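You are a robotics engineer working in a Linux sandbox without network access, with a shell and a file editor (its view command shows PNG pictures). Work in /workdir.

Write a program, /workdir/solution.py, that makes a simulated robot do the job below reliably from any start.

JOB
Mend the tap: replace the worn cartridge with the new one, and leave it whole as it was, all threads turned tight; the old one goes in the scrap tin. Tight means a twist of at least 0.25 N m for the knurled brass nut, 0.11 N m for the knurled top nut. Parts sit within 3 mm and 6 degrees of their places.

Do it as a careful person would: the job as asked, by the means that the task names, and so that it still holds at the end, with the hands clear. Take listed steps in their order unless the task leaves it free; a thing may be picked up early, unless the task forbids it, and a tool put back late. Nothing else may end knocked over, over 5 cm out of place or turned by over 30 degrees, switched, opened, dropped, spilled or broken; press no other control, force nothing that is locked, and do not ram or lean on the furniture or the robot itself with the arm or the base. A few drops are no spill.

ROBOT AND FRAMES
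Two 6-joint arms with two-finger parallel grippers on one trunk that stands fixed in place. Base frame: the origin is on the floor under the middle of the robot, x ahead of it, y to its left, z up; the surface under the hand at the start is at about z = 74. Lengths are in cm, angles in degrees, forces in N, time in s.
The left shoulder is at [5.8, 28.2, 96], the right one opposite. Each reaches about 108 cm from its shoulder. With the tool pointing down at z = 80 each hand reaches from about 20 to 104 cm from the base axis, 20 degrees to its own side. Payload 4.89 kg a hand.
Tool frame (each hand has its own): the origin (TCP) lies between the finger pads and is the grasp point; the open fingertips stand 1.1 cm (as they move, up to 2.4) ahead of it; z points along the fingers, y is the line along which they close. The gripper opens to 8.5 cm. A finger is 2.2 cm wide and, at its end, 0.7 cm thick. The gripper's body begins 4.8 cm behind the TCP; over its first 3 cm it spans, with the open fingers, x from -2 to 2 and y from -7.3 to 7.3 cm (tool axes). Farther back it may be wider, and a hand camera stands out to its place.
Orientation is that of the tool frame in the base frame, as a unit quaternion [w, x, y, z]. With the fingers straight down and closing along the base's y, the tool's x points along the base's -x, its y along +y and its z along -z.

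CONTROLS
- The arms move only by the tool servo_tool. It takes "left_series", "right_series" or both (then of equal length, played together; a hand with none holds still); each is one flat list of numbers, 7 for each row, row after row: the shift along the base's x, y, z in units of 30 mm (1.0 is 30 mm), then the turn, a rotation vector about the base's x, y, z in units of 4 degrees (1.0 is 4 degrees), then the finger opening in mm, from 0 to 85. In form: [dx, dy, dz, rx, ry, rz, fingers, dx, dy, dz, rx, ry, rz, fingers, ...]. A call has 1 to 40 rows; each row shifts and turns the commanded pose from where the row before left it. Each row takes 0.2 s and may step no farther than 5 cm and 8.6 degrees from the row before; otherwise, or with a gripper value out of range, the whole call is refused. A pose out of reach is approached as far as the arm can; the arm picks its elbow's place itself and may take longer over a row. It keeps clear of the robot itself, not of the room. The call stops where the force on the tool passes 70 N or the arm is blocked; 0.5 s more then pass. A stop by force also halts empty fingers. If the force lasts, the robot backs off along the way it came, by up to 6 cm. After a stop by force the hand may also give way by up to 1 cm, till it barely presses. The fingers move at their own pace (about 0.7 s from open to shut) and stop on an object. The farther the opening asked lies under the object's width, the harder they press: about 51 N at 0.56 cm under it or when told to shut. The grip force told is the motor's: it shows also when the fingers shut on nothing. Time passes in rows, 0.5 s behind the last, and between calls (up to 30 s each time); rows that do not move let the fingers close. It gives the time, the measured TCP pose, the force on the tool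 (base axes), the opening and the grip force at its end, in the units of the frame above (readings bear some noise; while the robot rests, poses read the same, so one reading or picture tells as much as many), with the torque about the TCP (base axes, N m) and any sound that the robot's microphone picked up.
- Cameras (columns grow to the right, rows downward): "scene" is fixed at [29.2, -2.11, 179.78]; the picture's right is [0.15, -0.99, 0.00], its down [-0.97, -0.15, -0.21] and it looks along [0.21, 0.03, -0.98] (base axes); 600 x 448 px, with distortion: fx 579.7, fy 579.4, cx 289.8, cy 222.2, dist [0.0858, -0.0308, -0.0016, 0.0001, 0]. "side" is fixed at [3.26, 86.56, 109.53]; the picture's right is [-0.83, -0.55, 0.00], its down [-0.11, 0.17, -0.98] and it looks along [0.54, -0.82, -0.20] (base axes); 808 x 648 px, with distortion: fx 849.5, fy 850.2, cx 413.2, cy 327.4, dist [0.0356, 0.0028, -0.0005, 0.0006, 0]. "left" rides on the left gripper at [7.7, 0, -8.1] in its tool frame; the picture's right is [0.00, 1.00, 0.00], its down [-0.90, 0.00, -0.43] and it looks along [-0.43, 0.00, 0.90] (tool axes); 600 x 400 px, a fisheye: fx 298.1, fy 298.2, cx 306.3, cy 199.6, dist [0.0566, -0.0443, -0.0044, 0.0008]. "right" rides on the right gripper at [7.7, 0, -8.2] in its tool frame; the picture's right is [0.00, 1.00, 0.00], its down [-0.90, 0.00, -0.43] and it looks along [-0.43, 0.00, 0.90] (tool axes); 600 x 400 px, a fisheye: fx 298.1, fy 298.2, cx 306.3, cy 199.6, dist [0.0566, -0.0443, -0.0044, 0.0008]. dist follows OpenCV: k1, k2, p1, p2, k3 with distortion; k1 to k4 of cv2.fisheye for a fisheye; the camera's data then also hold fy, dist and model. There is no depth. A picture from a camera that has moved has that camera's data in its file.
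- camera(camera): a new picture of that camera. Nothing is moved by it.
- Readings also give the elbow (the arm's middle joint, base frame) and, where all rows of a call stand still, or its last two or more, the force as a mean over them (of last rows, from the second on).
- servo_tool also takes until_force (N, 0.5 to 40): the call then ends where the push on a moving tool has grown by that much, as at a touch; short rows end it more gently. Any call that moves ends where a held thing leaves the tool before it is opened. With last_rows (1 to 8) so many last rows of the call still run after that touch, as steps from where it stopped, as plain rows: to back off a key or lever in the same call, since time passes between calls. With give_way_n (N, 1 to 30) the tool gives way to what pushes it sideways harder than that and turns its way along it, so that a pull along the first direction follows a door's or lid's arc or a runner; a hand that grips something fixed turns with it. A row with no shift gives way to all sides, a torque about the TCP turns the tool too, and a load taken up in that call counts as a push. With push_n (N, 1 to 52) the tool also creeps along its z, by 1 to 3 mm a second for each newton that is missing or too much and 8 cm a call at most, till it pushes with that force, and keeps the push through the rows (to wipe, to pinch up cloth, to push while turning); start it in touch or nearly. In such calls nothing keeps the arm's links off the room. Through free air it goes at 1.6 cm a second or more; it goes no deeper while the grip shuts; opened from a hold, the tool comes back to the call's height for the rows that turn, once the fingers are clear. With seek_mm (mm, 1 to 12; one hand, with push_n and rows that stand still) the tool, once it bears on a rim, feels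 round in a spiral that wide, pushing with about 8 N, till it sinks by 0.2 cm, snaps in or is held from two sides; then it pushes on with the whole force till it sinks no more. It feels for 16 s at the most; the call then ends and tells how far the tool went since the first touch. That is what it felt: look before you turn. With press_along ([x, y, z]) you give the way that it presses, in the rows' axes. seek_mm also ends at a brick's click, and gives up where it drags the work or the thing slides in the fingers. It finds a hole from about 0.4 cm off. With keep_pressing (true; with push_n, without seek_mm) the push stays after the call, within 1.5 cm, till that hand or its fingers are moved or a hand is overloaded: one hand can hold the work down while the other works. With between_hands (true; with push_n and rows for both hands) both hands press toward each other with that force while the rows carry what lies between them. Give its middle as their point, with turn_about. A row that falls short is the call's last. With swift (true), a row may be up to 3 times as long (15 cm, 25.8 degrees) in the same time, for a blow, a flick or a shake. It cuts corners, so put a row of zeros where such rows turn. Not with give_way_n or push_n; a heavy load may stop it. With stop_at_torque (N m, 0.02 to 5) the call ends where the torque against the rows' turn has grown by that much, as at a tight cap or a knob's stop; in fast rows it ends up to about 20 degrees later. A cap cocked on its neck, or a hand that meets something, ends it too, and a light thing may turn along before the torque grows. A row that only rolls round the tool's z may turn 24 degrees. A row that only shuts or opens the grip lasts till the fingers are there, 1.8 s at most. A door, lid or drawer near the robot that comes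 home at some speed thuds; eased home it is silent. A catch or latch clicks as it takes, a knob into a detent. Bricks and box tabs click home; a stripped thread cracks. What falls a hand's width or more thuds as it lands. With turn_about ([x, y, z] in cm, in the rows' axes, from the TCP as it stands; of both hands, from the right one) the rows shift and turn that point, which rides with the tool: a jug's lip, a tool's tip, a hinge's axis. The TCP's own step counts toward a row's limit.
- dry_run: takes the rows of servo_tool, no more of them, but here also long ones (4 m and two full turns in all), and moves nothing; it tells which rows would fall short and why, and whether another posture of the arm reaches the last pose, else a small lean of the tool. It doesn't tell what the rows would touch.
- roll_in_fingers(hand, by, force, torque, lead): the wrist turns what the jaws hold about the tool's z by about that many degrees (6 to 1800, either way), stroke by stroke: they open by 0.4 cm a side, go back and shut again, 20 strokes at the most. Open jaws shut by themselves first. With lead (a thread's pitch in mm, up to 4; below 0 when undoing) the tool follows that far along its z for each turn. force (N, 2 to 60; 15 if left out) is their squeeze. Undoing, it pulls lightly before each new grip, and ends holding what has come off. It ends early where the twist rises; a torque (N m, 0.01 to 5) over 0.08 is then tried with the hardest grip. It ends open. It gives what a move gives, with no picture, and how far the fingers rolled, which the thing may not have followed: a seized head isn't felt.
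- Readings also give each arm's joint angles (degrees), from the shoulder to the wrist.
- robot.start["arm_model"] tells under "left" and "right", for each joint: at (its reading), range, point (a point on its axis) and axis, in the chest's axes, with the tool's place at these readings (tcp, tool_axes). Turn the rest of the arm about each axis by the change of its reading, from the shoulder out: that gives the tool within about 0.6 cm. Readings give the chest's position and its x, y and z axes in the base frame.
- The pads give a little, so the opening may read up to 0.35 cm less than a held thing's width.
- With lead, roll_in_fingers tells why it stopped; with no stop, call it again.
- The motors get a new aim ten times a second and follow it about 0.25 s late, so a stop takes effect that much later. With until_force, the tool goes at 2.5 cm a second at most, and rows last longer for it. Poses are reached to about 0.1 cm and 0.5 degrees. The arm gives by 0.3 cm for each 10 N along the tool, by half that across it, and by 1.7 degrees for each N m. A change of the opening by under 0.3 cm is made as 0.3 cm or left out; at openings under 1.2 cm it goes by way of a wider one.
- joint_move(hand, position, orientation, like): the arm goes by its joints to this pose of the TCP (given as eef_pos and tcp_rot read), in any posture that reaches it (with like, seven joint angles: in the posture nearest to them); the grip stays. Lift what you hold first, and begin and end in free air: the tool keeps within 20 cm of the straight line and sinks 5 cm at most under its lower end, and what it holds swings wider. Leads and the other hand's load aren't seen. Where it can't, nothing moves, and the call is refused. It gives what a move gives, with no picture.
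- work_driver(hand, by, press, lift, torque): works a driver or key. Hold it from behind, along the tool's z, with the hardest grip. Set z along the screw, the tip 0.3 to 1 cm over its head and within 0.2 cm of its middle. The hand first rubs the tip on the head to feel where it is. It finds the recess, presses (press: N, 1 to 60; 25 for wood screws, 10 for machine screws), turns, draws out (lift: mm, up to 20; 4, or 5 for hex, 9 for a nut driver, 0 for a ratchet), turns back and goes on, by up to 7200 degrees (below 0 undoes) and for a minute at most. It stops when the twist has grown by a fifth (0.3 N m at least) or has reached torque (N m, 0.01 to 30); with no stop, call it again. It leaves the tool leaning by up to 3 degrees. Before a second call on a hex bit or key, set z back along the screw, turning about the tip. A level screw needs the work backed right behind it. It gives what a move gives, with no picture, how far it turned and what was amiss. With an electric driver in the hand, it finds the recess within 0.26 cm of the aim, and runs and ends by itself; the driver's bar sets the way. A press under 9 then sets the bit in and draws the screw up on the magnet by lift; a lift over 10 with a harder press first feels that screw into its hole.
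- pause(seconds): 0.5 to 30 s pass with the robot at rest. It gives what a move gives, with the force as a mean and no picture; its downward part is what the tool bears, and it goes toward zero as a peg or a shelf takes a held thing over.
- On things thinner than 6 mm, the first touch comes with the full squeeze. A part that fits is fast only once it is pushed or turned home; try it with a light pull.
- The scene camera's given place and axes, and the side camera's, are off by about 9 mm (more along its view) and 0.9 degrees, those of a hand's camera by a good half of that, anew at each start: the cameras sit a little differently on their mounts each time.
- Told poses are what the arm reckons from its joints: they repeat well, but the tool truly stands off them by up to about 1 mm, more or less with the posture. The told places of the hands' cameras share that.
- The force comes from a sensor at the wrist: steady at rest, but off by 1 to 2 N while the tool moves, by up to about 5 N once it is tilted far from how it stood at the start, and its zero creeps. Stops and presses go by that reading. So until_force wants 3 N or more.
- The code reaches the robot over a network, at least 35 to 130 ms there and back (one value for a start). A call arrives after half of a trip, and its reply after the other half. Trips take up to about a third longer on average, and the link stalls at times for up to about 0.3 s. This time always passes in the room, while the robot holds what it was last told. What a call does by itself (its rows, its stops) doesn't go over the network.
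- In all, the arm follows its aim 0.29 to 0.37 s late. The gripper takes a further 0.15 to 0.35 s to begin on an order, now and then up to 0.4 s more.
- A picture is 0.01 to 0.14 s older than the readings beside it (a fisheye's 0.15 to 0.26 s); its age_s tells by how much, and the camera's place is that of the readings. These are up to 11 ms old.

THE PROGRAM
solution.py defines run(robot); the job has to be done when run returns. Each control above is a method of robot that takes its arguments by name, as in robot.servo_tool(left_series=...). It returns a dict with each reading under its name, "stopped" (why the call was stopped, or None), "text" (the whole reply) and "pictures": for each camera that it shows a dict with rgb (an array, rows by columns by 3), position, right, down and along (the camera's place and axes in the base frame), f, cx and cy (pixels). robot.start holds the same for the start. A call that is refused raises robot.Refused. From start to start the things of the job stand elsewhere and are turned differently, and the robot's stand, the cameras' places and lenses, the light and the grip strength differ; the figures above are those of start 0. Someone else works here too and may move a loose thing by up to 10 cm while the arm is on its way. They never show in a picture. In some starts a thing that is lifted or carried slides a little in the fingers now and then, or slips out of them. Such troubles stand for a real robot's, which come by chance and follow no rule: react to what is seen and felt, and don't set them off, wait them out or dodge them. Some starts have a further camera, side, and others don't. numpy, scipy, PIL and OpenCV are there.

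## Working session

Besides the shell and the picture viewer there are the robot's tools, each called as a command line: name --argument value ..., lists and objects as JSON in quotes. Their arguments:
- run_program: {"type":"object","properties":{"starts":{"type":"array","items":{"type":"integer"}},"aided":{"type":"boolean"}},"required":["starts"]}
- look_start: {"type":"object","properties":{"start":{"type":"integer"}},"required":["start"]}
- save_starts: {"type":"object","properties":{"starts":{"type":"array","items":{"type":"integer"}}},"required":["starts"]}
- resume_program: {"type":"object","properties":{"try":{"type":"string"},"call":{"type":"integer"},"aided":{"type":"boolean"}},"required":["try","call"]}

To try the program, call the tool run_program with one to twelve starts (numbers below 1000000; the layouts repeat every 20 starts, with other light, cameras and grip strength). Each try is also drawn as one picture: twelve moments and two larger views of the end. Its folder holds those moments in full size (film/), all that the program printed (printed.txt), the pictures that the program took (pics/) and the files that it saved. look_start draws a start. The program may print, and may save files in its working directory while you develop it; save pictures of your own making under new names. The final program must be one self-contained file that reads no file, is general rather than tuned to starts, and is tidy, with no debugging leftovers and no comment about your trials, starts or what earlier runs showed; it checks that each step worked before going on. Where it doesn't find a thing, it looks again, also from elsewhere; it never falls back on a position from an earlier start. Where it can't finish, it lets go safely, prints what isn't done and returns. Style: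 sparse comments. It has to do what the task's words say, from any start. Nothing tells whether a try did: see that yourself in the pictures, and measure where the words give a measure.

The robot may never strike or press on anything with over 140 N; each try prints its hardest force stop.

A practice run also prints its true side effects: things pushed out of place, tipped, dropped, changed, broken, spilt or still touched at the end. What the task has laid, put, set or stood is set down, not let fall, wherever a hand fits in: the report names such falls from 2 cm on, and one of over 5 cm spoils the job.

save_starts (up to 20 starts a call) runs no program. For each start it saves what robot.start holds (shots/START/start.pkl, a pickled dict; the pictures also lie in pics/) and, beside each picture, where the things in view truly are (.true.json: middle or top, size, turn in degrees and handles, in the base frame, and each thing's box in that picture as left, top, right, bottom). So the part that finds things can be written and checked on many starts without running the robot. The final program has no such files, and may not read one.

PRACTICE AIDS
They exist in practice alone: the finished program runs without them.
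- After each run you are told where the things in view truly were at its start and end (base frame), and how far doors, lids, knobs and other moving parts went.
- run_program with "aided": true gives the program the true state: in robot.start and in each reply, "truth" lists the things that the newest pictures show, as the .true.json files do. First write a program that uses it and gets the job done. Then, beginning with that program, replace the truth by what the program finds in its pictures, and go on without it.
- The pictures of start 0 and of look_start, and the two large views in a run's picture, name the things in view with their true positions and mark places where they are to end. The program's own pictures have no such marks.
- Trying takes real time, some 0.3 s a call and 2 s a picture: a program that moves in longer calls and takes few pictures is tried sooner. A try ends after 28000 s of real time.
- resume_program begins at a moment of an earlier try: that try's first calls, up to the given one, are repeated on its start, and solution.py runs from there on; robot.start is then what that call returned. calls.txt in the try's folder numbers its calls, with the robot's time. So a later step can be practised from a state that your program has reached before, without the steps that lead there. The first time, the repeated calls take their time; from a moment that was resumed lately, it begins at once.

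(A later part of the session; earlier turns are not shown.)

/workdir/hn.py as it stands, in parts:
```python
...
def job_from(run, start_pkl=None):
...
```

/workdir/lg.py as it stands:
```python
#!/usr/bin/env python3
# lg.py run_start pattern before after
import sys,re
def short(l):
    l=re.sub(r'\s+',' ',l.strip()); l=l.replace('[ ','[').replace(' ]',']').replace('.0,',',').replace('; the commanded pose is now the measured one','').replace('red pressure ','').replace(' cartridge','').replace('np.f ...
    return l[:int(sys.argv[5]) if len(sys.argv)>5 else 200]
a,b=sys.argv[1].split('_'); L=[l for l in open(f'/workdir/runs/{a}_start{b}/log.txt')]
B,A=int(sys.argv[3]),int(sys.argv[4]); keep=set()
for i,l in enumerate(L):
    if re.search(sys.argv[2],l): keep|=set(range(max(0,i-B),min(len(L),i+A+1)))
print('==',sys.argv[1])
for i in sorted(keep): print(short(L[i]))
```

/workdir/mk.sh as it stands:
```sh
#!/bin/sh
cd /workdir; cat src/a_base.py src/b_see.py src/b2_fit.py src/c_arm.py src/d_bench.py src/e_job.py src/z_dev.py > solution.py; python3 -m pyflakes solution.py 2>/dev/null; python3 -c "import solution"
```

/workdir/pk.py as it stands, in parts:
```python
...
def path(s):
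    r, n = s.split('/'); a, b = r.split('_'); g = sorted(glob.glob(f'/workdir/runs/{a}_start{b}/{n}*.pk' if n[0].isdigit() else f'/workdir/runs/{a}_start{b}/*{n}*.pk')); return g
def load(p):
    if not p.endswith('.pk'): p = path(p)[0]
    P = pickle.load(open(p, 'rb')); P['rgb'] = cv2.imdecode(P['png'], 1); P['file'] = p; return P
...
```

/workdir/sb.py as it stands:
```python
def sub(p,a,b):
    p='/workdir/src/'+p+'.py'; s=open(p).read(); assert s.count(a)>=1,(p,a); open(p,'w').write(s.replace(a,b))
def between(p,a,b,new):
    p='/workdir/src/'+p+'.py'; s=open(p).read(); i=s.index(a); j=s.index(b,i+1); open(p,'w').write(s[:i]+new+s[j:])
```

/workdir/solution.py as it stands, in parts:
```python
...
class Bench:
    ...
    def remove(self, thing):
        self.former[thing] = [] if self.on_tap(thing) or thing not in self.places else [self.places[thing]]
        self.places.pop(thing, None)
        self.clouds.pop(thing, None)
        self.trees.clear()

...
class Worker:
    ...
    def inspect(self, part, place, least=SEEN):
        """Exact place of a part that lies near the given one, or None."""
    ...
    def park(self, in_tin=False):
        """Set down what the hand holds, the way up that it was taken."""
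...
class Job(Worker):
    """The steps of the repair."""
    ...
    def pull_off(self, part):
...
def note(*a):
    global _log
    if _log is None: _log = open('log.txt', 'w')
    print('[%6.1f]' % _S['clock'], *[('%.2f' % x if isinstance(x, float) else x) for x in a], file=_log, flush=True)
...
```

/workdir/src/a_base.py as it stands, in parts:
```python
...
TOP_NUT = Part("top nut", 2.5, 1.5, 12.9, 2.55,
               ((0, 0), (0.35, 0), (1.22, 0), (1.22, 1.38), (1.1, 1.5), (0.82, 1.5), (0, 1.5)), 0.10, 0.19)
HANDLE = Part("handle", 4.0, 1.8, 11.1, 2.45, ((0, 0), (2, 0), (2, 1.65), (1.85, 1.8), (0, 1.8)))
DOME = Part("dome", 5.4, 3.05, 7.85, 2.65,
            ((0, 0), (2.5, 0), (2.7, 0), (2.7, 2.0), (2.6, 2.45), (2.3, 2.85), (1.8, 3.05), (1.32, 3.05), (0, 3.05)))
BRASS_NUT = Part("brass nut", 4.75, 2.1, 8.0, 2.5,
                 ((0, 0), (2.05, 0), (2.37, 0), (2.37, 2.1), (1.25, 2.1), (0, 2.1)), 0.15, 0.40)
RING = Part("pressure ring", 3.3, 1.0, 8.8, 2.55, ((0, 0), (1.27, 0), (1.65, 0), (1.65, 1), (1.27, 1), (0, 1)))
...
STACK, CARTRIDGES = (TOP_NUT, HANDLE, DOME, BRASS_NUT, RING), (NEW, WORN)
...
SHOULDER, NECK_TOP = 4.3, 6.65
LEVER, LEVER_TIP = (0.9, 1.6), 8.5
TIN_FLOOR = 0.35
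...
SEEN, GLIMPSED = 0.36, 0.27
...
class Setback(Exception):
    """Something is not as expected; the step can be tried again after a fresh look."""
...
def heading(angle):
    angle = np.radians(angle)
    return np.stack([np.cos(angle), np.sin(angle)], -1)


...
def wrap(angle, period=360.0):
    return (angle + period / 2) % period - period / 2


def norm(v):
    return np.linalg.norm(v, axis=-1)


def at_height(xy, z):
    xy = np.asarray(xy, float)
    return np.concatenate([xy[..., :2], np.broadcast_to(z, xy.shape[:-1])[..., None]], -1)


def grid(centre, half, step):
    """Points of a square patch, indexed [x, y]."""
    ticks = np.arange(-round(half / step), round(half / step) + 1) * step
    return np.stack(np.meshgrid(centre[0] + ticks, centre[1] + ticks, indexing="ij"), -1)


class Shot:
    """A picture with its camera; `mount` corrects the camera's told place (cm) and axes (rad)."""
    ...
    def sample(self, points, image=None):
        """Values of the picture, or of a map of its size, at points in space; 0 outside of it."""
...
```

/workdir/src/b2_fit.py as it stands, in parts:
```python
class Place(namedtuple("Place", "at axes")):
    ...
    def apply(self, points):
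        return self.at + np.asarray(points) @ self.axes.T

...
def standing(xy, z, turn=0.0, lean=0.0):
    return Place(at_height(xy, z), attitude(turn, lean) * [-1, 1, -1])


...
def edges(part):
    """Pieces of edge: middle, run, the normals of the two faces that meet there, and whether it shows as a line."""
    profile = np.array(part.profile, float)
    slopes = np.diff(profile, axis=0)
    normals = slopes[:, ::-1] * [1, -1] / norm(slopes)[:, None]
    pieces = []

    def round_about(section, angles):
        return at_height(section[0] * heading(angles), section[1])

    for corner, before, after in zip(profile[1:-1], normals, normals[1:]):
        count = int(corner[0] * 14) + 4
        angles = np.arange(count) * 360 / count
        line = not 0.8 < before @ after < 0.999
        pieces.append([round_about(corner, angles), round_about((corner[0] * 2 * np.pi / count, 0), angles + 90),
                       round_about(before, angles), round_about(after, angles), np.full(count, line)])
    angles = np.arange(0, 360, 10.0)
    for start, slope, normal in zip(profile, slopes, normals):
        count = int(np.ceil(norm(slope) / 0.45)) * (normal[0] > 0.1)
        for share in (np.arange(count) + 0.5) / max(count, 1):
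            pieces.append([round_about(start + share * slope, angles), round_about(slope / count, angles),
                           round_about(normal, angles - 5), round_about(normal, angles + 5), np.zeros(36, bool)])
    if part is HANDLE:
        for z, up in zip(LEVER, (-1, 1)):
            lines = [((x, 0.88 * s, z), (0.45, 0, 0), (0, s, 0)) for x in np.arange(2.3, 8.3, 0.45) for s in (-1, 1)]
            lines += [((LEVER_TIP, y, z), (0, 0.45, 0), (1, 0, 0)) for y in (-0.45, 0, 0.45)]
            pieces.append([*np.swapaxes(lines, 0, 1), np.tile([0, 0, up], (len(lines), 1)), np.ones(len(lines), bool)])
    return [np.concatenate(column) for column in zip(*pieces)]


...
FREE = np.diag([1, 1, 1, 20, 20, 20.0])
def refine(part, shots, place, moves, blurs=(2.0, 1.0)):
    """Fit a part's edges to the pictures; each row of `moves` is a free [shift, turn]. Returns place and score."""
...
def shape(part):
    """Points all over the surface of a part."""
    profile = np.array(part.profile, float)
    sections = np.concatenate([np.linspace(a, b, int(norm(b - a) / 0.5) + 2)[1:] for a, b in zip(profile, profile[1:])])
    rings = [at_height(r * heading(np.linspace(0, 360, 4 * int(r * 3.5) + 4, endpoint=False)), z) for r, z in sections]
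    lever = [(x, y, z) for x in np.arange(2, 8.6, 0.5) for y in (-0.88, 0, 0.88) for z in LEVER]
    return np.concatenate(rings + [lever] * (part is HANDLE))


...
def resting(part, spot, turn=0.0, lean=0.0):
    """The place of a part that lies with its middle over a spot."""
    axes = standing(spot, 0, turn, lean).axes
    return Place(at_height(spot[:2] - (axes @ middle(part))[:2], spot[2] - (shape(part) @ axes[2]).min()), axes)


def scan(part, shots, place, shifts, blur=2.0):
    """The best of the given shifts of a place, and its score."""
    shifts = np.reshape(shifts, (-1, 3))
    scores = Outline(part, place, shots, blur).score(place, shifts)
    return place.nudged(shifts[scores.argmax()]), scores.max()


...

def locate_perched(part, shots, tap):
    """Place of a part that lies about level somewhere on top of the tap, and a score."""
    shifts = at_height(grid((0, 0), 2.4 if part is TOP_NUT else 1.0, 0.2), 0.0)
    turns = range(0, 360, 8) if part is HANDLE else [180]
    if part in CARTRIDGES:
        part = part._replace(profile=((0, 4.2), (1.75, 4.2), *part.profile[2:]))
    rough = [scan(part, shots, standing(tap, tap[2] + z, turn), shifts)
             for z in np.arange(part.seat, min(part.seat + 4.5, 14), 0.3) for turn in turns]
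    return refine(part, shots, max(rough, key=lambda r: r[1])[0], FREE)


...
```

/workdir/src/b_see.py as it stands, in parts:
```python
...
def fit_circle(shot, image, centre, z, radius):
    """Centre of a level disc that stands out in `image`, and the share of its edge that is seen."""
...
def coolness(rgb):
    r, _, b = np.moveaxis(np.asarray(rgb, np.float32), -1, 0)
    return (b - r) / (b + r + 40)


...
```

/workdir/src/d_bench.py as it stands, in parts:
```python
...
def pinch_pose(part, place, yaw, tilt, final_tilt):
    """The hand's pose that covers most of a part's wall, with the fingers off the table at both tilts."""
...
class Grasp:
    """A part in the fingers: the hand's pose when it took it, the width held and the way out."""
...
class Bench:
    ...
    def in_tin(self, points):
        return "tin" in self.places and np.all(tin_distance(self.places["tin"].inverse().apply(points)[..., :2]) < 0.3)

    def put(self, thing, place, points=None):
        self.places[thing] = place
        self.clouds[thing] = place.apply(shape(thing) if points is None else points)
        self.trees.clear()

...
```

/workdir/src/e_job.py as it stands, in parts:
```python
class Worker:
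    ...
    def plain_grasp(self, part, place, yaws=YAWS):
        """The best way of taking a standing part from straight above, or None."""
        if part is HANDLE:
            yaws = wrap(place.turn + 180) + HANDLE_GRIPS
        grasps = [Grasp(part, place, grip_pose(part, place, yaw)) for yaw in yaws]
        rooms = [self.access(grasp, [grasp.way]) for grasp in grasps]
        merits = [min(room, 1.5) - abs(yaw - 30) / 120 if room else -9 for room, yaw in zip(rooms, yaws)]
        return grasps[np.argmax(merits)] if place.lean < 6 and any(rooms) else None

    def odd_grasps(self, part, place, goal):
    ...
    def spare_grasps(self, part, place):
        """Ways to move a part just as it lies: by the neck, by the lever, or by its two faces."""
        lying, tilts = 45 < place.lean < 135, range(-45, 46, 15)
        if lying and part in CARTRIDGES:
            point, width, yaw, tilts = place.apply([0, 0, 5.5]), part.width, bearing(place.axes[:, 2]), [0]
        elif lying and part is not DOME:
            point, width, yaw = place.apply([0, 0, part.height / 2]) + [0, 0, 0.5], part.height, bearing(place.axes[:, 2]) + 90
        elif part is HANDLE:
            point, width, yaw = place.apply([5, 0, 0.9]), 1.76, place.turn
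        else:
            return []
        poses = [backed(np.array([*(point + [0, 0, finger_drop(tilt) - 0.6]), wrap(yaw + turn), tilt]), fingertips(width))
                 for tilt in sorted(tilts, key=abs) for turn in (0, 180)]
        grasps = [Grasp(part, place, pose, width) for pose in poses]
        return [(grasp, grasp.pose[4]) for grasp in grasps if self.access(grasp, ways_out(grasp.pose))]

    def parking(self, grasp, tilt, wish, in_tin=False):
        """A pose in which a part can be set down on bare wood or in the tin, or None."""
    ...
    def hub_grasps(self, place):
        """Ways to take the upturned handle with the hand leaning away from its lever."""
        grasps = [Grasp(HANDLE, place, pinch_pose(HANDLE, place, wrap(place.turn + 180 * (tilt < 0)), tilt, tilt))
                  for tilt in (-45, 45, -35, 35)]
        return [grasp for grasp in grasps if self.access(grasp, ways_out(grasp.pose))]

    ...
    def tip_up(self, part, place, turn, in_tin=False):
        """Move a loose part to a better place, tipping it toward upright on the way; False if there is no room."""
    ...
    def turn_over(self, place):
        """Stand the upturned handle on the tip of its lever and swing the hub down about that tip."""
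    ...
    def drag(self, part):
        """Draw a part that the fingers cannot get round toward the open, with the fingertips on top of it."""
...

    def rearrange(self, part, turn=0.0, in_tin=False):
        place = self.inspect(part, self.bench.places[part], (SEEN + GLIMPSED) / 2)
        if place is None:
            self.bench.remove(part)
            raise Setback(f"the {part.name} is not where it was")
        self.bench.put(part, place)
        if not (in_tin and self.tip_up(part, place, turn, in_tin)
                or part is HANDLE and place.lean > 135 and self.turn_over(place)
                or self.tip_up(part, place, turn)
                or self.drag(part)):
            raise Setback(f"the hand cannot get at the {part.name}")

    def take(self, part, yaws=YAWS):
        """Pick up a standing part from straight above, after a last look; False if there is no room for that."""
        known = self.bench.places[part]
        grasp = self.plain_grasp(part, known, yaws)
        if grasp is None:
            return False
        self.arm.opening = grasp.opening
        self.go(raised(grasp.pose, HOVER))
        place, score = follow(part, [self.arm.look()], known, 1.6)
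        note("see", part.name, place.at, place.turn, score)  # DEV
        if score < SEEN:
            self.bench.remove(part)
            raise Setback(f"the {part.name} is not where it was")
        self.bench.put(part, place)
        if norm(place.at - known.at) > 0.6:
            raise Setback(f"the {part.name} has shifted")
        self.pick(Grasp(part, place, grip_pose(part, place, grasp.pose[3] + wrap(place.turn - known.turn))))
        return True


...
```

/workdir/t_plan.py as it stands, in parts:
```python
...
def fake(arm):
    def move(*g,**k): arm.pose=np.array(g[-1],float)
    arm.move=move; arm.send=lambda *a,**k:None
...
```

```bash
cd /workdir && cat > t_x.py <<'E'
from t_dbg import *
job,_=job_from('017_9'); job.__class__=Sim; b=job.bench; fake(job.arm); job.arm.pose=job.view_poses[1].copy()
b.put(TOP_NUT,standing((69.3,-2),74))
for lean in (0,180):
    pl=resting(HANDLE,np.array([70.75,25.3,74]),-165,lean); b.put(HANDLE,pl); print(pl.turn,pl.lean,[g.pose for g in job.hub_grasps(pl)])
    for g in job.hub_grasps(pl):
        yaw,tilt=g.pose[3],g.pose[4]-np.copysign(90,g.pose[4]); up=standing((0,0),0,pl.turn+180); f=Grasp(HANDLE,up,pinch_pose(HANDLE,up,yaw,tilt,tilt)); p=job.parking(f,tilt,yaw); print('  ',p)
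    print(job.turn_over(pl))
E
python3 t_x.py
```

```text
-165.0 0.0 []
False
15.000000000000014 180.0 [array([  67.51,   24.43,   76.58, -165.  ,  -45.  ]), array([67.51, 24.43, 76.58, 15.  , 45.  ]), array([  67.94,   24.55,   76.68, -165.  ,  -35.  ]), array([67.94, 24.55, 76.68, 15.  , 35.  ])]
   [ 73.86  37.34  76.56 -60.    45.  ]
   [ 73.86  37.34  76.56 120.   -45.  ]
   None
   [ 73.65  37.7   76.37 120.   -55.  ]
True
```

```bash
cd /workdir && cat > src/z_scen.py <<'E'
def _steps(self):
    def off(part):
        self.pull_off(part); self.is_handy = lambda part, place: bool(self.hub_grasps(place)); self.park(); del self.is_handy
    def invert(part):
        note('invert ok', self.turn_over(self.inspect(part, self.bench.places[part]))); self.bench.remove(part)
    return [("survey", self.survey), ("a", self.take_off, TOP_NUT), ("b", off, HANDLE), ("invert", invert, HANDLE), ("fit handle", self.put_on, HANDLE)]
Job.steps = _steps
E
./mk.sh; cat src/z_scen.py >> solution.py; python3 -c "import solution"
```

```text
(no output)
```

run_program --starts '[0,13]' --aided true

```text
start 0: the program ran to its end; ended at 428 s after 229 calls; force stops 0; side effects: none; picture: runs/023_start0/film.png
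truly, at the start (base frame, cm): new cartridge middle [46.3, 0.2, 78.6], turned 37.0 degrees; chrome handle middle [54.8, 3.0, 86.0], turned -90.0 degrees; chrome dome middle [58.0, 3.0, 83.3], turned -90.0 degrees; knurled top nut middle [58.0, 3.0, 87.7], turned -90.0 degrees; scrap tin top [52.0, -14.5, 74.4], turned -90.0 degrees; wall lamp plug middle [74.8, 36.2, 112.2], turned -90.0 degrees; leaflet middle [63.9, 31.2, 88.3], turned -100.0 degrees; wall lamp cord middle [74.5, 29.5, 134.3]; teal mailer left inner wall middle [55.6, -28.2, 74.1], turned to 0.0 degrees (shut 90.0, open 0.0); teal mailer left wall top middle [55.6, -31.4, 74.1], turned to 0.0 degrees (shut 90.0, open 0.0); teal mailer left outer wall middle [55.6, -34.7, 74.1], turned to -0.0 degrees (shut 90.0, open 0.0); teal mailer left front ear middle [47.1, -35.5, 74.1], turned to -0.0 degrees (shut 90.0, open 0.0); scrap tin middle [52.0, -14.5, 75.4], turned -90.0 degrees; teal mailer left back ear middle [64.1, -35.5, 74.1], turned to 0.0 degrees (shut 90.0, open 0.0); teal mailer middle [55.6, -47.0, 74.1], turned -90.0 degrees; teal mailer front wall middle [47.0, -47.0, 74.1], turned to 0.0 degrees (shut 90.0, open 0.0)
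truly, at the end (base frame, cm): new cartridge middle [46.3, 0.2, 78.6], turned 37.0 degrees; chrome handle middle [54.7, 3.0, 85.8], turned -90.0 degrees; chrome dome middle [58.0, 3.0, 83.3], turned -90.0 degrees; knurled top nut middle [68.5, -3.6, 74.8], turned 140.0 degrees; worn cartridge middle [57.9, 3.0, 83.1], turned -90.0 degrees; scrap tin top [52.0, -14.5, 74.4], turned -90.0 degrees; scrap tin middle [52.0, -14.5, 75.4], turned -90.0 degrees; leaflet middle [63.9, 31.2, 88.3], turned -100.0 degrees; teal mailer left inner wall middle [55.6, -28.2, 74.1], turned to 0.0 degrees (shut 90.0, open 0.0); teal mailer left wall top middle [55.6, -31.4, 74.1], turned to 0.0 degrees (shut 90.0, open 0.0); teal mailer left outer wall middle [55.6, -34.7, 74.1], turned to -0.0 degrees (shut 90.0, open 0.0); wall lamp plug middle [74.8, 36.2, 112.2], turned -90.0 degrees; teal mailer left back ear middle [64.1, -35.5, 74.1], turned to 0.0 degrees (shut 90.0, open 0.0); teal mailer left front ear middle [47.1, -35.5, 74.1], turned to -0.0 degrees (shut 90.0, open 0.0)
truly, parts that move: teal mailer left inner wall turns from 90 (shut) to 0 (open) degrees: 0 at the start, 0 to 0 on the way, 0 at the end; teal mailer left wall top turns from 90 (shut) to 0 (open) degrees: 0 at the start, 0 to 0 on the way, 0 at the end; teal mailer left outer wall turns from 90 (shut) to 0 (open) degrees: -0 at the start, -0 to -0 on the way, -0 at the end; teal mailer left front ear turns from 90 (shut) to 0 (open) degrees: -0 at the start, -0 to -0 on the way, -0 at the end; teal mailer left back ear turns from 90 (shut) to 0 (open) degrees: 0 at the start, 0 to 0 on the way, 0 at the end; teal mailer front wall turns from 90 (shut) to 0 (open) degrees: 0 at the start, 0 to 0 on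 the way, 0 at the end; teal mailer left lid wing turns from 90 (shut) to 0 (open) degrees: 0 at the start, 0 to 0 on the way, 0 at the end; teal mailer back wall turns from 90 (shut) to 0 (open) degrees: -0 at the start, -0 to -0 on the way, -0 at the end
trying again: it slipped out of the fingers
The tap is mended.

start 13: the program ran to its end; ended at 305 s after 175 calls; force stops 0; side effects: none; picture: runs/023_start13/film.png
truly, at the start (base frame, cm): new cartridge middle [87.7, 15.3, 78.6], turned -57.0 degrees; chrome handle middle [74.7, 13.0, 86.0], turned -90.0 degrees; chrome dome middle [78.0, 13.0, 83.3], turned -90.0 degrees; knurled top nut middle [78.0, 13.0, 87.7], turned -90.0 degrees; scrap tin top [72.0, -4.5, 74.4], turned -90.0 degrees; leaflet middle [82.6, 43.6, 88.3], turned -83.0 degrees; teal mailer left front ear middle [67.1, -25.5, 74.1], turned to -0.0 degrees (shut 90.0, open 0.0); scrap tin middle [72.0, -4.5, 75.4], turned -90.0 degrees; teal mailer left inner wall middle [75.6, -18.2, 74.1], turned to 0.0 degrees (shut 90.0, open 0.0); teal mailer left wall top middle [75.6, -21.4, 74.1], turned to 0.0 degrees (shut 90.0, open 0.0)
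truly, at the end (base frame, cm): new cartridge middle [87.7, 15.3, 78.6], turned -57.0 degrees; chrome handle middle [74.7, 12.9, 85.9], turned 92.0 degrees; chrome dome middle [78.0, 13.0, 83.3], turned -90.0 degrees; knurled top nut middle [70.5, 22.9, 74.8], turned -150.0 degrees; worn cartridge middle [77.9, 13.0, 83.1], turned -90.0 degrees; scrap tin top [72.0, -4.5, 74.4], turned -90.0 degrees; scrap tin middle [72.0, -4.5, 75.4], turned -90.0 degrees; leaflet middle [82.6, 43.6, 88.3], turned -83.0 degrees; teal mailer left inner wall middle [75.6, -18.2, 74.1], turned to 0.0 degrees (shut 90.0, open 0.0); teal mailer left wall top middle [75.6, -21.4, 74.1], turned to 0.0 degrees (shut 90.0, open 0.0); teal mailer left outer wall middle [75.6, -24.7, 74.1], turned to -0.0 degrees (shut 90.0, open 0.0); wall lamp plug middle [94.7, 46.2, 112.2], turned -90.0 degrees; teal mailer left back ear middle [84.1, -25.5, 74.1], turned to 0.0 degrees (shut 90.0, open 0.0); teal mailer left front ear middle [67.1, -25.5, 74.1], turned to -0.0 degrees (shut 90.0, open 0.0)
truly, parts that move: teal mailer left front ear turns from 90 (shut) to 0 (open) degrees: -0 at the start, -0 to -0 on the way, -0 at the end; teal mailer left inner wall turns from 90 (shut) to 0 (open) degrees: 0 at the start, 0 to 0 on the way, 0 at the end; teal mailer left wall top turns from 90 (shut) to 0 (open) degrees: 0 at the start, 0 to 0 on the way, 0 at the end; teal mailer left outer wall turns from 90 (shut) to 0 (open) degrees: -0 at the start, -0 to -0 on the way, -0 at the end; teal mailer left back ear turns from 90 (shut) to 0 (open) degrees: 0 at the start, 0 to 0 on the way, 0 at the end; teal mailer left lid wing turns from 90 (shut) to 0 (open) degrees: 0 at the start, 0 to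 0 on the way, 0 at the end; teal mailer back wall turns from 90 (shut) to 0 (open) degrees: -0 at the start, -0 to -0 on the way, -0 at the end; teal mailer lid turns from 90 (shut) to 0 (open) degrees: -0 at the start, -0 to -0 on the way, -0 at the end
The tap is mended.
```

```bash
cd /workdir && for s in 0 13; do python3 lg.py 023_$s '\] (drag|flip|swung|invert|SETBACK|inspect|rearrange|see|suspect|  !!)|swung|pic.*(handle\()' 0 0 190 | awk '/flip/{f=1} f' | sed 's/^\[[0-9.]*\] //'; echo; done | cut -c1-175
```

```text
flip [67.91 -13.48 76.52 -44.38 -45.] [(0, 0, 6.5)] [49.67 7.67 83.24 -60. 45.] [45.85 14.27 76.52 -60. 45.]
pic 033_carried_handle [49.73 7.64 86.71 -60.05 45.22] handle(50.7, 6, 82.6, -150, 95)
swung 0.17 [-4.04 7. -5.87 0. 0.] [-2. -1.2 -0.6] 3.92
pic 034_swung_handle [45.69 14.67 77.36 -60.09 45.27] handle(47.5, 10.4, 75.8, -160, 166)
invert ok True
pic 035_overview [44.55 18.9 111.96 0.22 5.04] handle(48.1, 11.1, 74.9, -159, 180)
suspect handle [47.25 13.93] 1.00 [46.98 14.18 73.96] 4.51 0.61
suspect handle [67.75 -12.82] 0.95 [67.28 -16.55 75.43] 157.65 0.36
suspect handle [65. -10.32] 0.85 [66.98 -13.73 75.82] 151.34 0.36
suspect handle [48.25 10.43] 0.82 [46.93 14.05 75.77] 178.42 0.61
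suspect handle [62.5 -7.82] 0.62 [64.02 -6.76 75.86] 150.98 0.33
suspect handle [49.75 7.18] 0.55 [50.59 4.41 75.74] 167.35 0.46
inspect handle [47.83 11.78 73.96] (([46.93, 14.07, 75.74]), ([0.02, -0.04, -1.]), (-69.32694414229745)) 0.48
inspect handle [47.83 11.7 73.96] (([46.95, 14.06, 75.73]), ([0.02, -0.04, -1.]), (-69.49341602499874)) 0.47
flip [46.69 14.76 76.44 110.51 -45.] [(0, 0, 6.5)] [63.25 -7.17 83.26 120. 45.] [67.14 -13.91 76.52 120. 45.]
pic 047_carried_handle [63.29 -7.21 86.73 119.98 44.91] handle(62.6, -5.6, 82.7, -150, 88)
swung -0.00 [4.04 -7. -5.87 0. 0.] [1.4 1.8 2.4] 3.92
pic 048_swung_handle [67.3 -14.19 77.22 119.92 45.05] handle(65.7, -10.2, 75.8, -160, 17)
pic 049_take_handle [66.71 -13.2 82.93 -31.8 0.11] handle(65.1, -10.5, 74.9, -159, 0)
see handle [66.35 -13.65 73.96] 111.72 0.52
!! stopped in row 6 (right hand): the held thing left the tool [] [66.37 -13.64 82.95 -39.99 -0.14] 3.32 [0.1 0.1 -0.2]
SETBACK it slipped out of the fingers
pic 051_overview [44.42 19. 112.01 0.22 4.93] handle(65.5, -10.8, 74.9, 166, 0)
suspect handle [65. -14.07] 1.00 [65. -14.22 73.81] 11.15 0.54
suspect handle [65.5 -10.57] 0.91 [65.04 -14.21 73.78] 11.14 0.54
suspect handle [66.25 -7.07] 0.74 [66.77 -3.85 76.53] 151.95 0.42
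suspect handle [47.25 13.68] 0.72 [48.75 8.26 75.01] 165.07 0.28
suspect handle [48.5 10.18] 0.55 [48.58 8.31 75.8] 170.76 0.27
suspect handle [50. 6.93] 0.31 [52.22 6.52 72.85] 31.10 0.29
inspect handle [65.5 -11.74 73.96] (([64.73, -14.1 , 73.95]), ([0.01, 0.02, 1.]), (75.77538094682077)) 0.51
see handle [64.79 -14.07 73.96] 76.12 0.48
pic 059_gripped_handle [64.8 -14.03 76.43 -75.78 0.23] handle(65.6, -10.8, 74.9, 167, 1)
pic 060_slide [57.96 2.94 92.17 28.02 0.03] handle(54.7, 3, 90.7, -90, 0)
pic 061_after_handle [58.02 2.92 92.15 28.02 0.03] handle(54.7, 3, 85.8, -90, 4)

flip [84.64 1.11 76.55 -135.35 -45.] [(0, 0, 6.5)] [72.68 26.78 83.27 -60. 45.] [68.87 33.38 76.55 -60. 45.]
pic 032_gripped_handle [84.62 1.1 76.53 -135.5 -45.42] handle(87.5, 3.9, 74.9, 134, 0)
pic 033_carried_handle [72.6 26.68 86.81 -60.1 44.92] handle(73.4, 25.2, 82.8, -150, 90)
swung 0.05 [-4.04 7. -5.87 0. 0.] [0.5 -0.4 1.] 4.01
pic 034_swung_handle [68.54 33.65 77.32 -60.05 45.22] handle(70.7, 29.8, 76, -150, 164)
invert ok True
pic 035_overview [64.61 28.89 111.92 -0.12 4.93] handle(70.9, 30.2, 74.9, -155, 180)
suspect handle [69.51 33.29] 1.00 [69.52 33.37 74.02] 4.07 0.62
suspect handle [85.76 2.04] 0.91 [88.57 -4.68 73.73] 152.58 0.36
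suspect handle [70.76 29.79] 0.87 [69.52 33.36 74.03] 4.01 0.62
suspect handle [88.26 4.79] 0.73 [87.44 7.47 76.01] 164.38 0.34
suspect handle [72.26 26.54] 0.68 [73.66 23.83 76.03] 160.10 0.43
suspect handle [90.76 7.29] 0.47 [90.11 11.84 75.36] 163.33 0.31
inspect handle [70.5 31.04 73.99] (([69.47, 33.27, 74.02]), ([0.02, -0.06, 1.]), (-65.11004705737929)) 0.46
see handle [69.43 33.22 73.99] -65.62 0.48
pic 043_gripped_handle [69.42 33.2 76.42 86.6 -0.16] handle(70.8, 30.2, 74.9, -154, 180)
pic 044_slide [78.01 13.05 92.16 -27.66 -0.03] handle(74.7, 12.9, 90.6, 92, 180)
pic 045_after_handle [78.06 13.03 92.15 -27.66 0.08] handle(74.7, 12.9, 85.9, 92, 177)
```

```bash
cd /workdir && ls runs/023_start13 | grep close_looks_handle | tr '\n' ' '; python3 pk.py 4 1.3 crop=170,60,440,280 023_13/close_looks_handle
```

```text
028_close_looks_handle.pk 029_close_looks_handle.pk 030_close_looks_handle.pk 031_close_looks_handle.pk 038_close_looks_handle.pk 039_close_looks_handle.pk 040_close_looks_handle.pk 041_close_looks_handle.pk 
```

View /workdir/v/m.png

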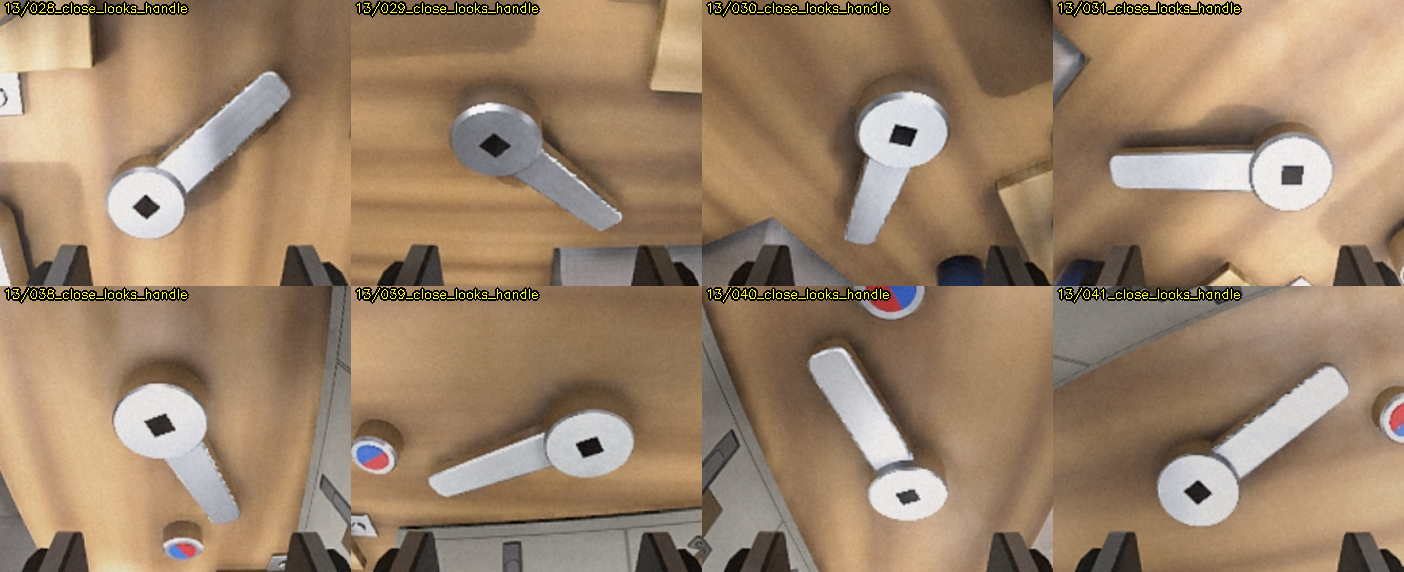

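```bash
cd /workdir && cat > t_h.py <<'E'
from hn import *
import re,os
def sets(word,name):
    for d in sorted(glob.glob('runs/0[12]*_start*')):
        fs=sorted(glob.glob(d+f'/*close_looks_{word}.pk')); groups=[]
        for f in fs:
            n=int(os.path.basename(f)[:3])
            if groups and n==groups[-1][-1][0]+1 and len(groups[-1])<4: groups[-1].append((n,f))
            else: groups.append([(n,f)])
        last=None
        for g in groups:
            Ps=[pk.load(f) for _,f in g]; t=[t for P in Ps for t in P['truth'] or [] if t['name']==name]
            if not t or t[0]['centre'][2]>79: continue
            c=np.array(t[0]['centre']); aim=np.mean([P['pose'][:2] for P in Ps],0)
            if norm(aim-c[:2])>5 or (last is not None and norm(c-last)<0.3): continue
            last=c; yield d[5:]+'/%d'%g[0][0],[Shot(P,P['mount']) for P in Ps],t[0]
if __name__=='__main__':
  out=[]
  for tag,shots,t in sets('handle','chrome handle'):
    spot=np.array([*t['centre'][:2],74.0]); shifts=at_height(grid((0,0),1.8,0.2),0.0); row=[]; pls=[]
    for lean in (0,180):
        rough=sorted((scan(HANDLE,shots,resting(HANDLE,spot,turn,lean),shifts) for turn in range(0,360,8)),key=lambda r:-r[1])
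        pl,sc=max((refine(HANDLE,shots,p,FREE) for p,_ in rough[:2]),key=lambda r:r[1]); pl2,sc2=refine(HANDLE,shots,rough[0][0],FREE[[0,1,2,5]])
        row+=['%.2f'%rough[0][1],'%.2f(%3.0f)'%(sc,pl.lean),'%.2f |'%sc2]; pls.append(pl)
    print(tag,len(shots),'tilt',t['tilt'],'|',*row); out.append((tag,t,pls))
  pickle.dump([(a,t,[tuple(p) for p in pls]) for a,t,pls in out],open('v/h.pkl','wb'))
E
python3 t_h.py
```

```text
017_start13/102 3 tilt 0 | 0.51 0.55(  8) 0.53 | 0.46 0.48(175) 0.42 |
018_start2/27 4 tilt 0 | 0.49 0.51(  1) 0.48 | 0.41 0.40(178) 0.39 |
019_start10/90 4 tilt 0 | 0.49 0.50(  2) 0.49 | 0.42 0.41(168) 0.40 |
019_start17/31 4 tilt 0 | 0.42 0.47(  2) 0.46 | 0.38 0.45(175) 0.42 |
019_start18/27 4 tilt 180 | 0.45 0.47(  4) 0.47 | 0.50 0.50(178) 0.47 |
019_start7/27 4 tilt 173 | 0.38 0.45(  5) 0.42 | 0.33 0.48(170) 0.34 |
022_start0/39 4 tilt 0 | 0.48 0.47(  1) 0.46 | 0.34 0.43(175) 0.35 |
022_start0/50 4 tilt 0 | 0.51 0.50(  1) 0.49 | 0.36 0.45(175) 0.39 |
022_start13/35 4 tilt 0 | 0.43 0.52(  1) 0.50 | 0.40 0.45(174) 0.40 |
022_start13/42 4 tilt 0 | 0.42 0.51(  1) 0.48 | 0.37 0.43(174) 0.38 |
022_start9/35 4 tilt 0 | 0.45 0.50(  1) 0.47 | 0.42 0.43(179) 0.40 |
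022_start9/42 4 tilt 0 | 0.47 0.51(  1) 0.48 | 0.42 0.42(178) 0.40 |
023_start0/28 4 tilt 0 | 0.47 0.46(  2) 0.44 | 0.37 0.43(178) 0.42 |
023_start0/38 4 tilt 180 | 0.43 0.45(  4) 0.44 | 0.45 0.48(178) 0.43 |
023_start0/54 4 tilt 0 | 0.45 0.51(  1) 0.47 | 0.35 0.43(175) 0.42 |
023_start13/28 4 tilt 0 | 0.43 0.50(  1) 0.49 | 0.38 0.43(178) 0.42 |
023_start13/38 4 tilt 180 | 0.50 0.46(  4) 0.41 | 0.44 0.46(178) 0.40 |
```

```bash
cd /workdir && cat > t_h2.py <<'E'
from t_h import *
import sys
base=G['edges']; mode=int(sys.argv[1])
def edges2(part):
    m,r,a,b,l=[x.copy() for x in base(part)]
    lever=norm(m[:,:2])>2.1; a[lever]=b[lever]
    if mode>=2:
        low=~lever&(m[:,2]==0)&l; a[low]=b[low]=(0,0,-1)
        k=l|(mode<3); m,r,a,b,l=m[k],r[k],a[k],b[k],l[k]
        if mode>=3:
            up=(norm(m[:,:2])<2.1)&(m[:,2]>1); a[up]=b[up]=(0,0,1)
    return [m,r,a,b,l]
from functools import cache
G['edges']=cache(edges2)
for tag,shots,t in sets('handle','chrome handle'):
    spot=np.array([*t['centre'][:2],74.0]); shifts=at_height(grid((0,0),1.8,0.2),0.0); row=[]; S=[]
    for lean in (0,180):
        rough=sorted((scan(HANDLE,shots,resting(HANDLE,spot,turn,lean),shifts) for turn in range(0,360,8)),key=lambda r:-r[1])
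        pl,sc=max((refine(HANDLE,shots,p,FREE) for p,_ in rough[:2]),key=lambda r:r[1]); row+=['%.2f(%3.0f)'%(sc,pl.lean)]; S.append(sc)
    print(tag[:3]+tag[9:],t['tilt'],*row,'%+.2f'%((S[0]-S[1])*(1 if t['tilt']<90 else -1)))
E
(python3 t_h2.py 1 > v/a1.txt &); python3 t_h2.py 3 > v/a3.txt; sleep 3; paste v/a1.txt v/a3.txt
```

```text
	01713/102 0 0.60(  8) 0.54(175) +0.06
	0182/27 0 0.58(  1) 0.47(175) +0.11
	01910/90 0 0.57(  2) 0.50(174) +0.07
	01917/31 0 0.53(  2) 0.48(176) +0.05
	01918/27 180 0.50(  5) 0.56(178) +0.06
	0197/27 173 0.49(  5) 0.54(170) +0.05
	0220/39 0 0.55(  1) 0.47(174) +0.09
	0220/50 0 0.58(  1) 0.48(174) +0.10
	02213/35 0 0.56(  1) 0.45(174) +0.11
	02213/42 0 0.58(  1) 0.46(175) +0.11
	0229/35 0 0.57(  1) 0.44(179) +0.13
	0229/42 0 0.57(  1) 0.45(179) +0.12
	0230/28 0 0.53(  1) 0.46(174) +0.08
	0230/38 180 0.51(  4) 0.56(178) +0.06
	0230/54 0 0.57(  1) 0.46(176) +0.11
	02313/28 0 0.56(  1) 0.47(174) +0.09
	02313/38 180 0.53(  4) 0.56(178) +0.03
```

```bash
cd /workdir && sleep 20; cat v/a1.txt
```

```text
01713/102 0 0.56(  8) 0.50(176) +0.06
0182/27 0 0.53(  1) 0.44(175) +0.09
01910/90 0 0.53(  2) 0.46(173) +0.07
01917/31 0 0.49(  2) 0.44(175) +0.05
01918/27 180 0.48(  5) 0.50(178) +0.02
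0197/27 173 0.45(  5) 0.48(170) +0.03
0220/39 0 0.49(  1) 0.42(174) +0.07
0220/50 0 0.53(  1) 0.44(174) +0.09
02213/35 0 0.53(  1) 0.44(175) +0.10
02213/42 0 0.53(  1) 0.43(175) +0.10
0229/35 0 0.52(  1) 0.44(175) +0.08
0229/42 0 0.53(  1) 0.45(175) +0.08
0230/28 0 0.49(  2) 0.43(175) +0.06
0230/38 180 0.47(  4) 0.50(178) +0.04
0230/54 0 0.53(  1) 0.42(178) +0.11
02313/28 0 0.52(  1) 0.43(173) +0.09
02313/38 180 0.48(  4) 0.49(177) +0.01
```

```bash
cd /workdir && cat > t_h3.py <<'E'
from t_h import *
ims=[]
for tag,shots,t in sets('handle','chrome handle'):
    if t['tilt'] not in (0,180) or not any(k in tag for k in ('023','019_start18','022_start9/35')): continue
    turn=t['yaw']-90 if t['tilt']==0 else t['yaw']+90; hub=np.array(t['centre'][:2])-3.25*heading(turn); F=standing(hub,74,turn)
    row=[]
    for x in (3,5,7.5):
        best=[]
        for h in np.arange(0,2.2,0.05):
            ys=np.arange(-1.5,1.5,0.03); P=F.apply(np.stack(np.meshgrid([x-0.3,x,x+0.3],ys,[h],indexing='ij'),-1)[:,:,0])
            prof=np.array([sh.sample(P,coolness(sh.rgb)).mean(0) for sh in shots]); g=np.gradient(prof,axis=1).mean(0); best.append((g.max()-g.min(),h,ys[g.argmax()],ys[g.argmin()]))
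        b=max(best); row.append('x%.1f h %.2f w %.2f'%(x,b[1],b[3]-b[2]))
    best=[]
    for h in np.arange(1.2,2.3,0.05):
        cs=[fit_circle(sh,coolness(sh.rgb),hub,74+h,1.95)[0] for sh in shots]; best.append((np.std(cs,0).sum(),h))
    print(tag,t['tilt'],row,'hub',np.round(min(best),2))
E
python3 t_h3.py
```

```text
019_start18/27 180 ['x3.0 h 1.10 w 2.16', 'x5.0 h 1.05 w 1.98', 'x7.5 h 1.10 w 1.86'] hub [0.03 1.7 ]
022_start9/35 0 ['x3.0 h 1.50 w 2.13', 'x5.0 h 1.50 w 2.01', 'x7.5 h 1.50 w 1.86'] hub [0.07 1.7 ]
023_start0/28 0 ['x3.0 h 1.35 w 2.13', 'x5.0 h 1.35 w 2.01', 'x7.5 h 1.35 w 1.86'] hub [0.04 1.55]
023_start0/38 180 ['x3.0 h 1.05 w 2.13', 'x5.0 h 1.10 w 2.01', 'x7.5 h 1.10 w 1.86'] hub [0.05 1.7 ]
023_start0/54 0 ['x3.0 h 1.40 w 2.10', 'x5.0 h 1.30 w 1.95', 'x7.5 h 1.35 w 1.86'] hub [0.04 1.55]
023_start13/28 0 ['x3.0 h 1.40 w 2.07', 'x5.0 h 1.45 w 1.95', 'x7.5 h 1.40 w 1.83'] hub [0.03 1.55]
023_start13/38 180 ['x3.0 h 1.10 w 2.10', 'x5.0 h 1.10 w 1.98', 'x7.5 h 1.15 w 1.86'] hub [0.02 1.75]
```

```bash
cd /workdir && python3 - <<'E'
from sb import *
sub('a_base','LEVER, LEVER_TIP = (0.9, 1.6), 8.5','LEVER, LEVER_TIP = (0.63, 1.47), 8.5')
between('b2_fit','    if part is HANDLE:\n        for z, up','    return [np.concatenate(column)','''    if part is HANDLE:
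        lines = [((x, s * lever_half(x)), (0.45, -0.014 * s)) for x in np.arange(2.1, 8.2, 0.45) for s in (-1, 1)]
        middles, runs = np.swapaxes(lines + [((LEVER_TIP, y), (0, 0.45)) for y in (-0.45, 0, 0.45)], 0, 1)
        for z, up in zip(LEVER, (-1, 1)):
            face = np.tile([0, 0, up], (len(middles), 1))
            pieces.append([at_height(middles, z), at_height(runs, 0.0), face, face, np.ones(len(middles), bool)])
''')
sub('b2_fit','@cache\ndef edges','''def lever_half(x):
    return 1.15 - 0.03 * x


@cache
def edges''')
sub('b2_fit','lever = [(x, y, z) for x in np.arange(2, 8.6, 0.5) for y in (-0.88, 0, 0.88) for z in LEVER]','lever = [(x, s * lever_half(x), z) for x in np.arange(2, 8.6, 0.5) for s in (-1, 0, 1) for z in LEVER]')
sub('e_job','place.apply([5, 0, 0.9]), 1.76, place.turn','place.apply([5, 0, 0.9]), 2 * lever_half(4.5), place.turn')
E
sed -i 's/lever=norm(m\[:,:2\])>2.1; a\[lever\]=b\[lever\]/lever=norm(m[:,:2])>2.1/' t_h2.py; (python3 t_h2.py 3 > v/a3.txt &); python3 t_h2.py 1 > v/a1.txt; sleep 1; paste v/a1.txt v/a3.txt
```

```text
01713/102 0 0.60(  0) 0.55(177) +0.06	01713/102 0 0.64(  0) 0.60(177) +0.04
0182/27 0 0.54(  1) 0.46(175) +0.08	0182/27 0 0.59(  1) 0.50(176) +0.09
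01910/90 0 0.54(  2) 0.48(175) +0.06	01910/90 0 0.59(  2) 0.53(175) +0.06
01917/31 0 0.51(  1) 0.48(176) +0.03	01917/31 0 0.56(  0) 0.52(176) +0.03
01918/27 180 0.49(  4) 0.56(180) +0.07	01918/27 180 0.52(  4) 0.63(179) +0.11
0197/27 173 0.45(  5) 0.50(172) +0.06	0197/27 173 0.49(  5) 0.57(172) +0.08
0220/39 0 0.51(  1) 0.48(176) +0.04	0220/39 0 0.57(  1) 0.53(176) +0.04
0220/50 0 0.55(  1) 0.50(176) +0.04	0220/50 0 0.60(  1) 0.54(176) +0.06
02213/35 0 0.53(  0) 0.49(177) +0.04	02213/35 0 0.56(  0) 0.53(177) +0.03
02213/42 0 0.53(  0) 0.49(177) +0.04	02213/42 0 0.58(  0) 0.54(177) +0.04
0229/35 0 0.56(  0) 0.48(177) +0.08	0229/35 0 0.61(  0) 0.53(176) +0.09
0229/42 0 0.57(  0) 0.49(177) +0.07	0229/42 0 0.62(  0) 0.54(177) +0.08
0230/28 0 0.53(  1) 0.48(177) +0.05	0230/28 0 0.58(  1) 0.51(177) +0.06
0230/38 180 0.46(  3) 0.53(179) +0.08	0230/38 180 0.50(  3) 0.60(180) +0.11
0230/54 0 0.57(  0) 0.51(177) +0.06	0230/54 0 0.62(  0) 0.55(177) +0.07
02313/28 0 0.51(  0) 0.47(177) +0.04	02313/28 0 0.55(  0) 0.52(177) +0.02
02313/38 180 0.48(  3) 0.54(179) +0.05	02313/38 180 0.52(  3) 0.62(180) +0.09
```

```bash
cd /workdir && python3 - <<'E'
from sb import *
between('b2_fit','    if part is HANDLE:\n        ways = ','def locate_perched','''    if part is HANDLE:
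        ways = {lean: range(0, 360, 8) for lean in (0, 180, 90)}
    else:
        ways = {0: [0], 90: range(0, 180 if part is RING else 360, 8 if part in CARTRIDGES else 15)}
        ways |= {} if part in (RING, *CARTRIDGES) else {180: [0]}
    shifts, fits = at_height(grid((0, 0), half, step), 0.0), []
    for lean, turns in ways.items():
        rough = [scan(part, shots, resting(part, spot, turn, lean), shifts, blurs[0]) for turn in turns]
        fits += [refine(part, shots, place, FREE, blurs) for place, _ in sorted(rough, key=lambda r: -r[1])[:2]]
    return max(fits, key=lambda fit: fit[1] - 0.008 * min(abs(wrap(fit[0].lean, 90)), 4))


''')
sub('b2_fit','for lean in (0, 180, 90)}','for lean in (0, 180)}')
between('e_job','    def rearrange(','    def take(self','''    def rearrange(self, part, turn=0.0, in_tin=False):
        """Move a loose part, in as many steps as it takes, into the tin or to where it stands upright and free."""
        bench = self.bench
        for moves in range(8):
            place = self.inspect(part, bench.places[part], (SEEN + GLIMPSED) / 2)
            if place is None:
                bench.remove(part)
                raise Setback(f"the {part.name} is not where it was")
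            bench.put(part, place)
            if moves and (bench.in_tin(bench.clouds[part]) if in_tin else self.plain_grasp(part, place)):
                return
            if not (in_tin and self.tip_up(part, place, turn, in_tin)
                    or part is HANDLE and place.lean > 135 and self.turn_over(place)
                    or self.tip_up(part, place, turn)
                    or self.drag(part)):
                break
        raise Setback(f"the hand cannot get at the {part.name}")

''')
E
./mk.sh; cat > t_h4.py <<'E'
from t_h import *
import sys
N=dict(top=(TOP_NUT,'knurled top nut'), dome=(DOME,'chrome dome'), brass=(BRASS_NUT,'knurled brass nut'), pressure=(RING,'red pressure ring'),handle=(HANDLE,'chrome handle'))
for w in sys.argv[1:]:
  part,name=N[w]
  for tag,shots,t in sets(w,name):
    spot=np.array([*t['centre'][:2],74.0]); shifts=at_height(grid((0,0),1.8,0.2),0.0); S={}
    for lean,turns in ({0:[0],180:[0],90:range(0,360,15)} if part is not HANDLE else {0:range(0,360,8),180:range(0,360,8)}).items():
        rough=sorted((scan(part,shots,resting(part,spot,turn,lean),shifts) for turn in turns),key=lambda r:-r[1])
        pl,sc=max((refine(part,shots,p,FREE) for p,_ in rough[:2]),key=lambda r:r[1]); S[lean]=sc-0.008*min(abs(wrap(pl.lean,90)),4)
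    k=min(S,key=lambda l:abs(l-t['tilt'])); print(w,tag[:3]+tag[9:],t['tilt'],'%.2f'%S[k],{l:round(float(S[k]-v),2) for l,v in S.items() if l!=k})
E
(python3 t_h4.py top pressure handle > v/a3.txt &); python3 t_h4.py dome brass > v/a1.txt; sleep 60; cat v/a1.txt v/a3.txt
```

```text
dome 01917/46 90 0.55 {0: 0.41, 180: 0.36}
dome 01917/71 90 0.53 {0: 0.33, 180: 0.33}
dome 01919/78 180 0.57 {0: 0.19, 90: 0.3}
dome 01919/88 90 0.56 {0: 0.37, 180: 0.34}
dome 0193/48 180 0.53 {0: 0.24, 90: 0.25}
dome 0193/107 90 0.55 {0: 0.37, 180: 0.31}
dome 0193/113 90 0.52 {0: 0.31, 180: 0.3}
brass 01812/86 0 0.65 {180: 0.24, 90: 0.41}
brass 0182/83 0 0.65 {180: 0.25, 90: 0.43}
brass 0184/70 0 0.67 {180: 0.24, 90: 0.49}
brass 01918/43 180 0.46 {0: 0.09, 90: 0.18}
brass 01918/108 180 0.51 {0: 0.13, 90: 0.22}
brass 01918/118 90 0.50 {0: 0.26, 180: 0.27}
brass 01918/129 0 0.64 {180: 0.21, 90: 0.43}
brass 0193/59 0 0.65 {180: 0.24, 90: 0.46}
top 01814/91 0 0.59 {180: 0.11, 90: 0.32}
top 01917/27 0 0.58 {180: 0.1, 90: 0.33}
top 0193/22 0 0.55 {180: 0.07, 90: 0.25}
top 0193/33 0 0.54 {180: 0.11, 90: 0.25}
top 0220/28 0 0.55 {180: 0.14, 90: 0.31}
top 0220/35 0 0.53 {180: 0.08, 90: 0.25}
top 0220/46 0 0.54 {180: 0.23, 90: 0.26}
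top 02213/28 0 0.60 {180: 0.11, 90: 0.33}
top 0229/28 0 0.54 {180: 0.11, 90: 0.29}
pressure 01916/50 0 0.64 {180: 0.0, 90: 0.36}
pressure 0197/70 0 0.65 {180: 0.01, 90: 0.45}
handle 01713/102 0 0.60 {180: 0.08}
handle 0182/27 0 0.54 {180: 0.11}
handle 01910/90 0 0.52 {180: 0.08}
handle 01917/31 0 0.50 {180: 0.05}
handle 01918/27 180 0.55 {0: 0.1}
handle 0197/27 173 0.47 {0: 0.06}
handle 0220/39 0 0.51 {180: 0.06}
handle 0220/50 0 0.54 {180: 0.07}
handle 02213/35 0 0.53 {180: 0.06}
handle 02213/42 0 0.53 {180: 0.06}
handle 0229/35 0 0.56 {180: 0.11}
handle 0229/42 0 0.56 {180: 0.1}
handle 0230/28 0 0.52 {180: 0.07}
handle 0230/38 180 0.53 {0: 0.1}
handle 0230/54 0 0.57 {180: 0.08}
handle 02313/28 0 0.51 {180: 0.06}
handle 02313/38 180 0.53 {0: 0.08}
```

```bash
cd /workdir && ./mk.sh; grep -n "^STRESS" solution.py
```

```text
1726:STRESS = 0.0; STRESS_MAX = 4; STRESS_SEED = 1; STRESS_PARTS = None
```

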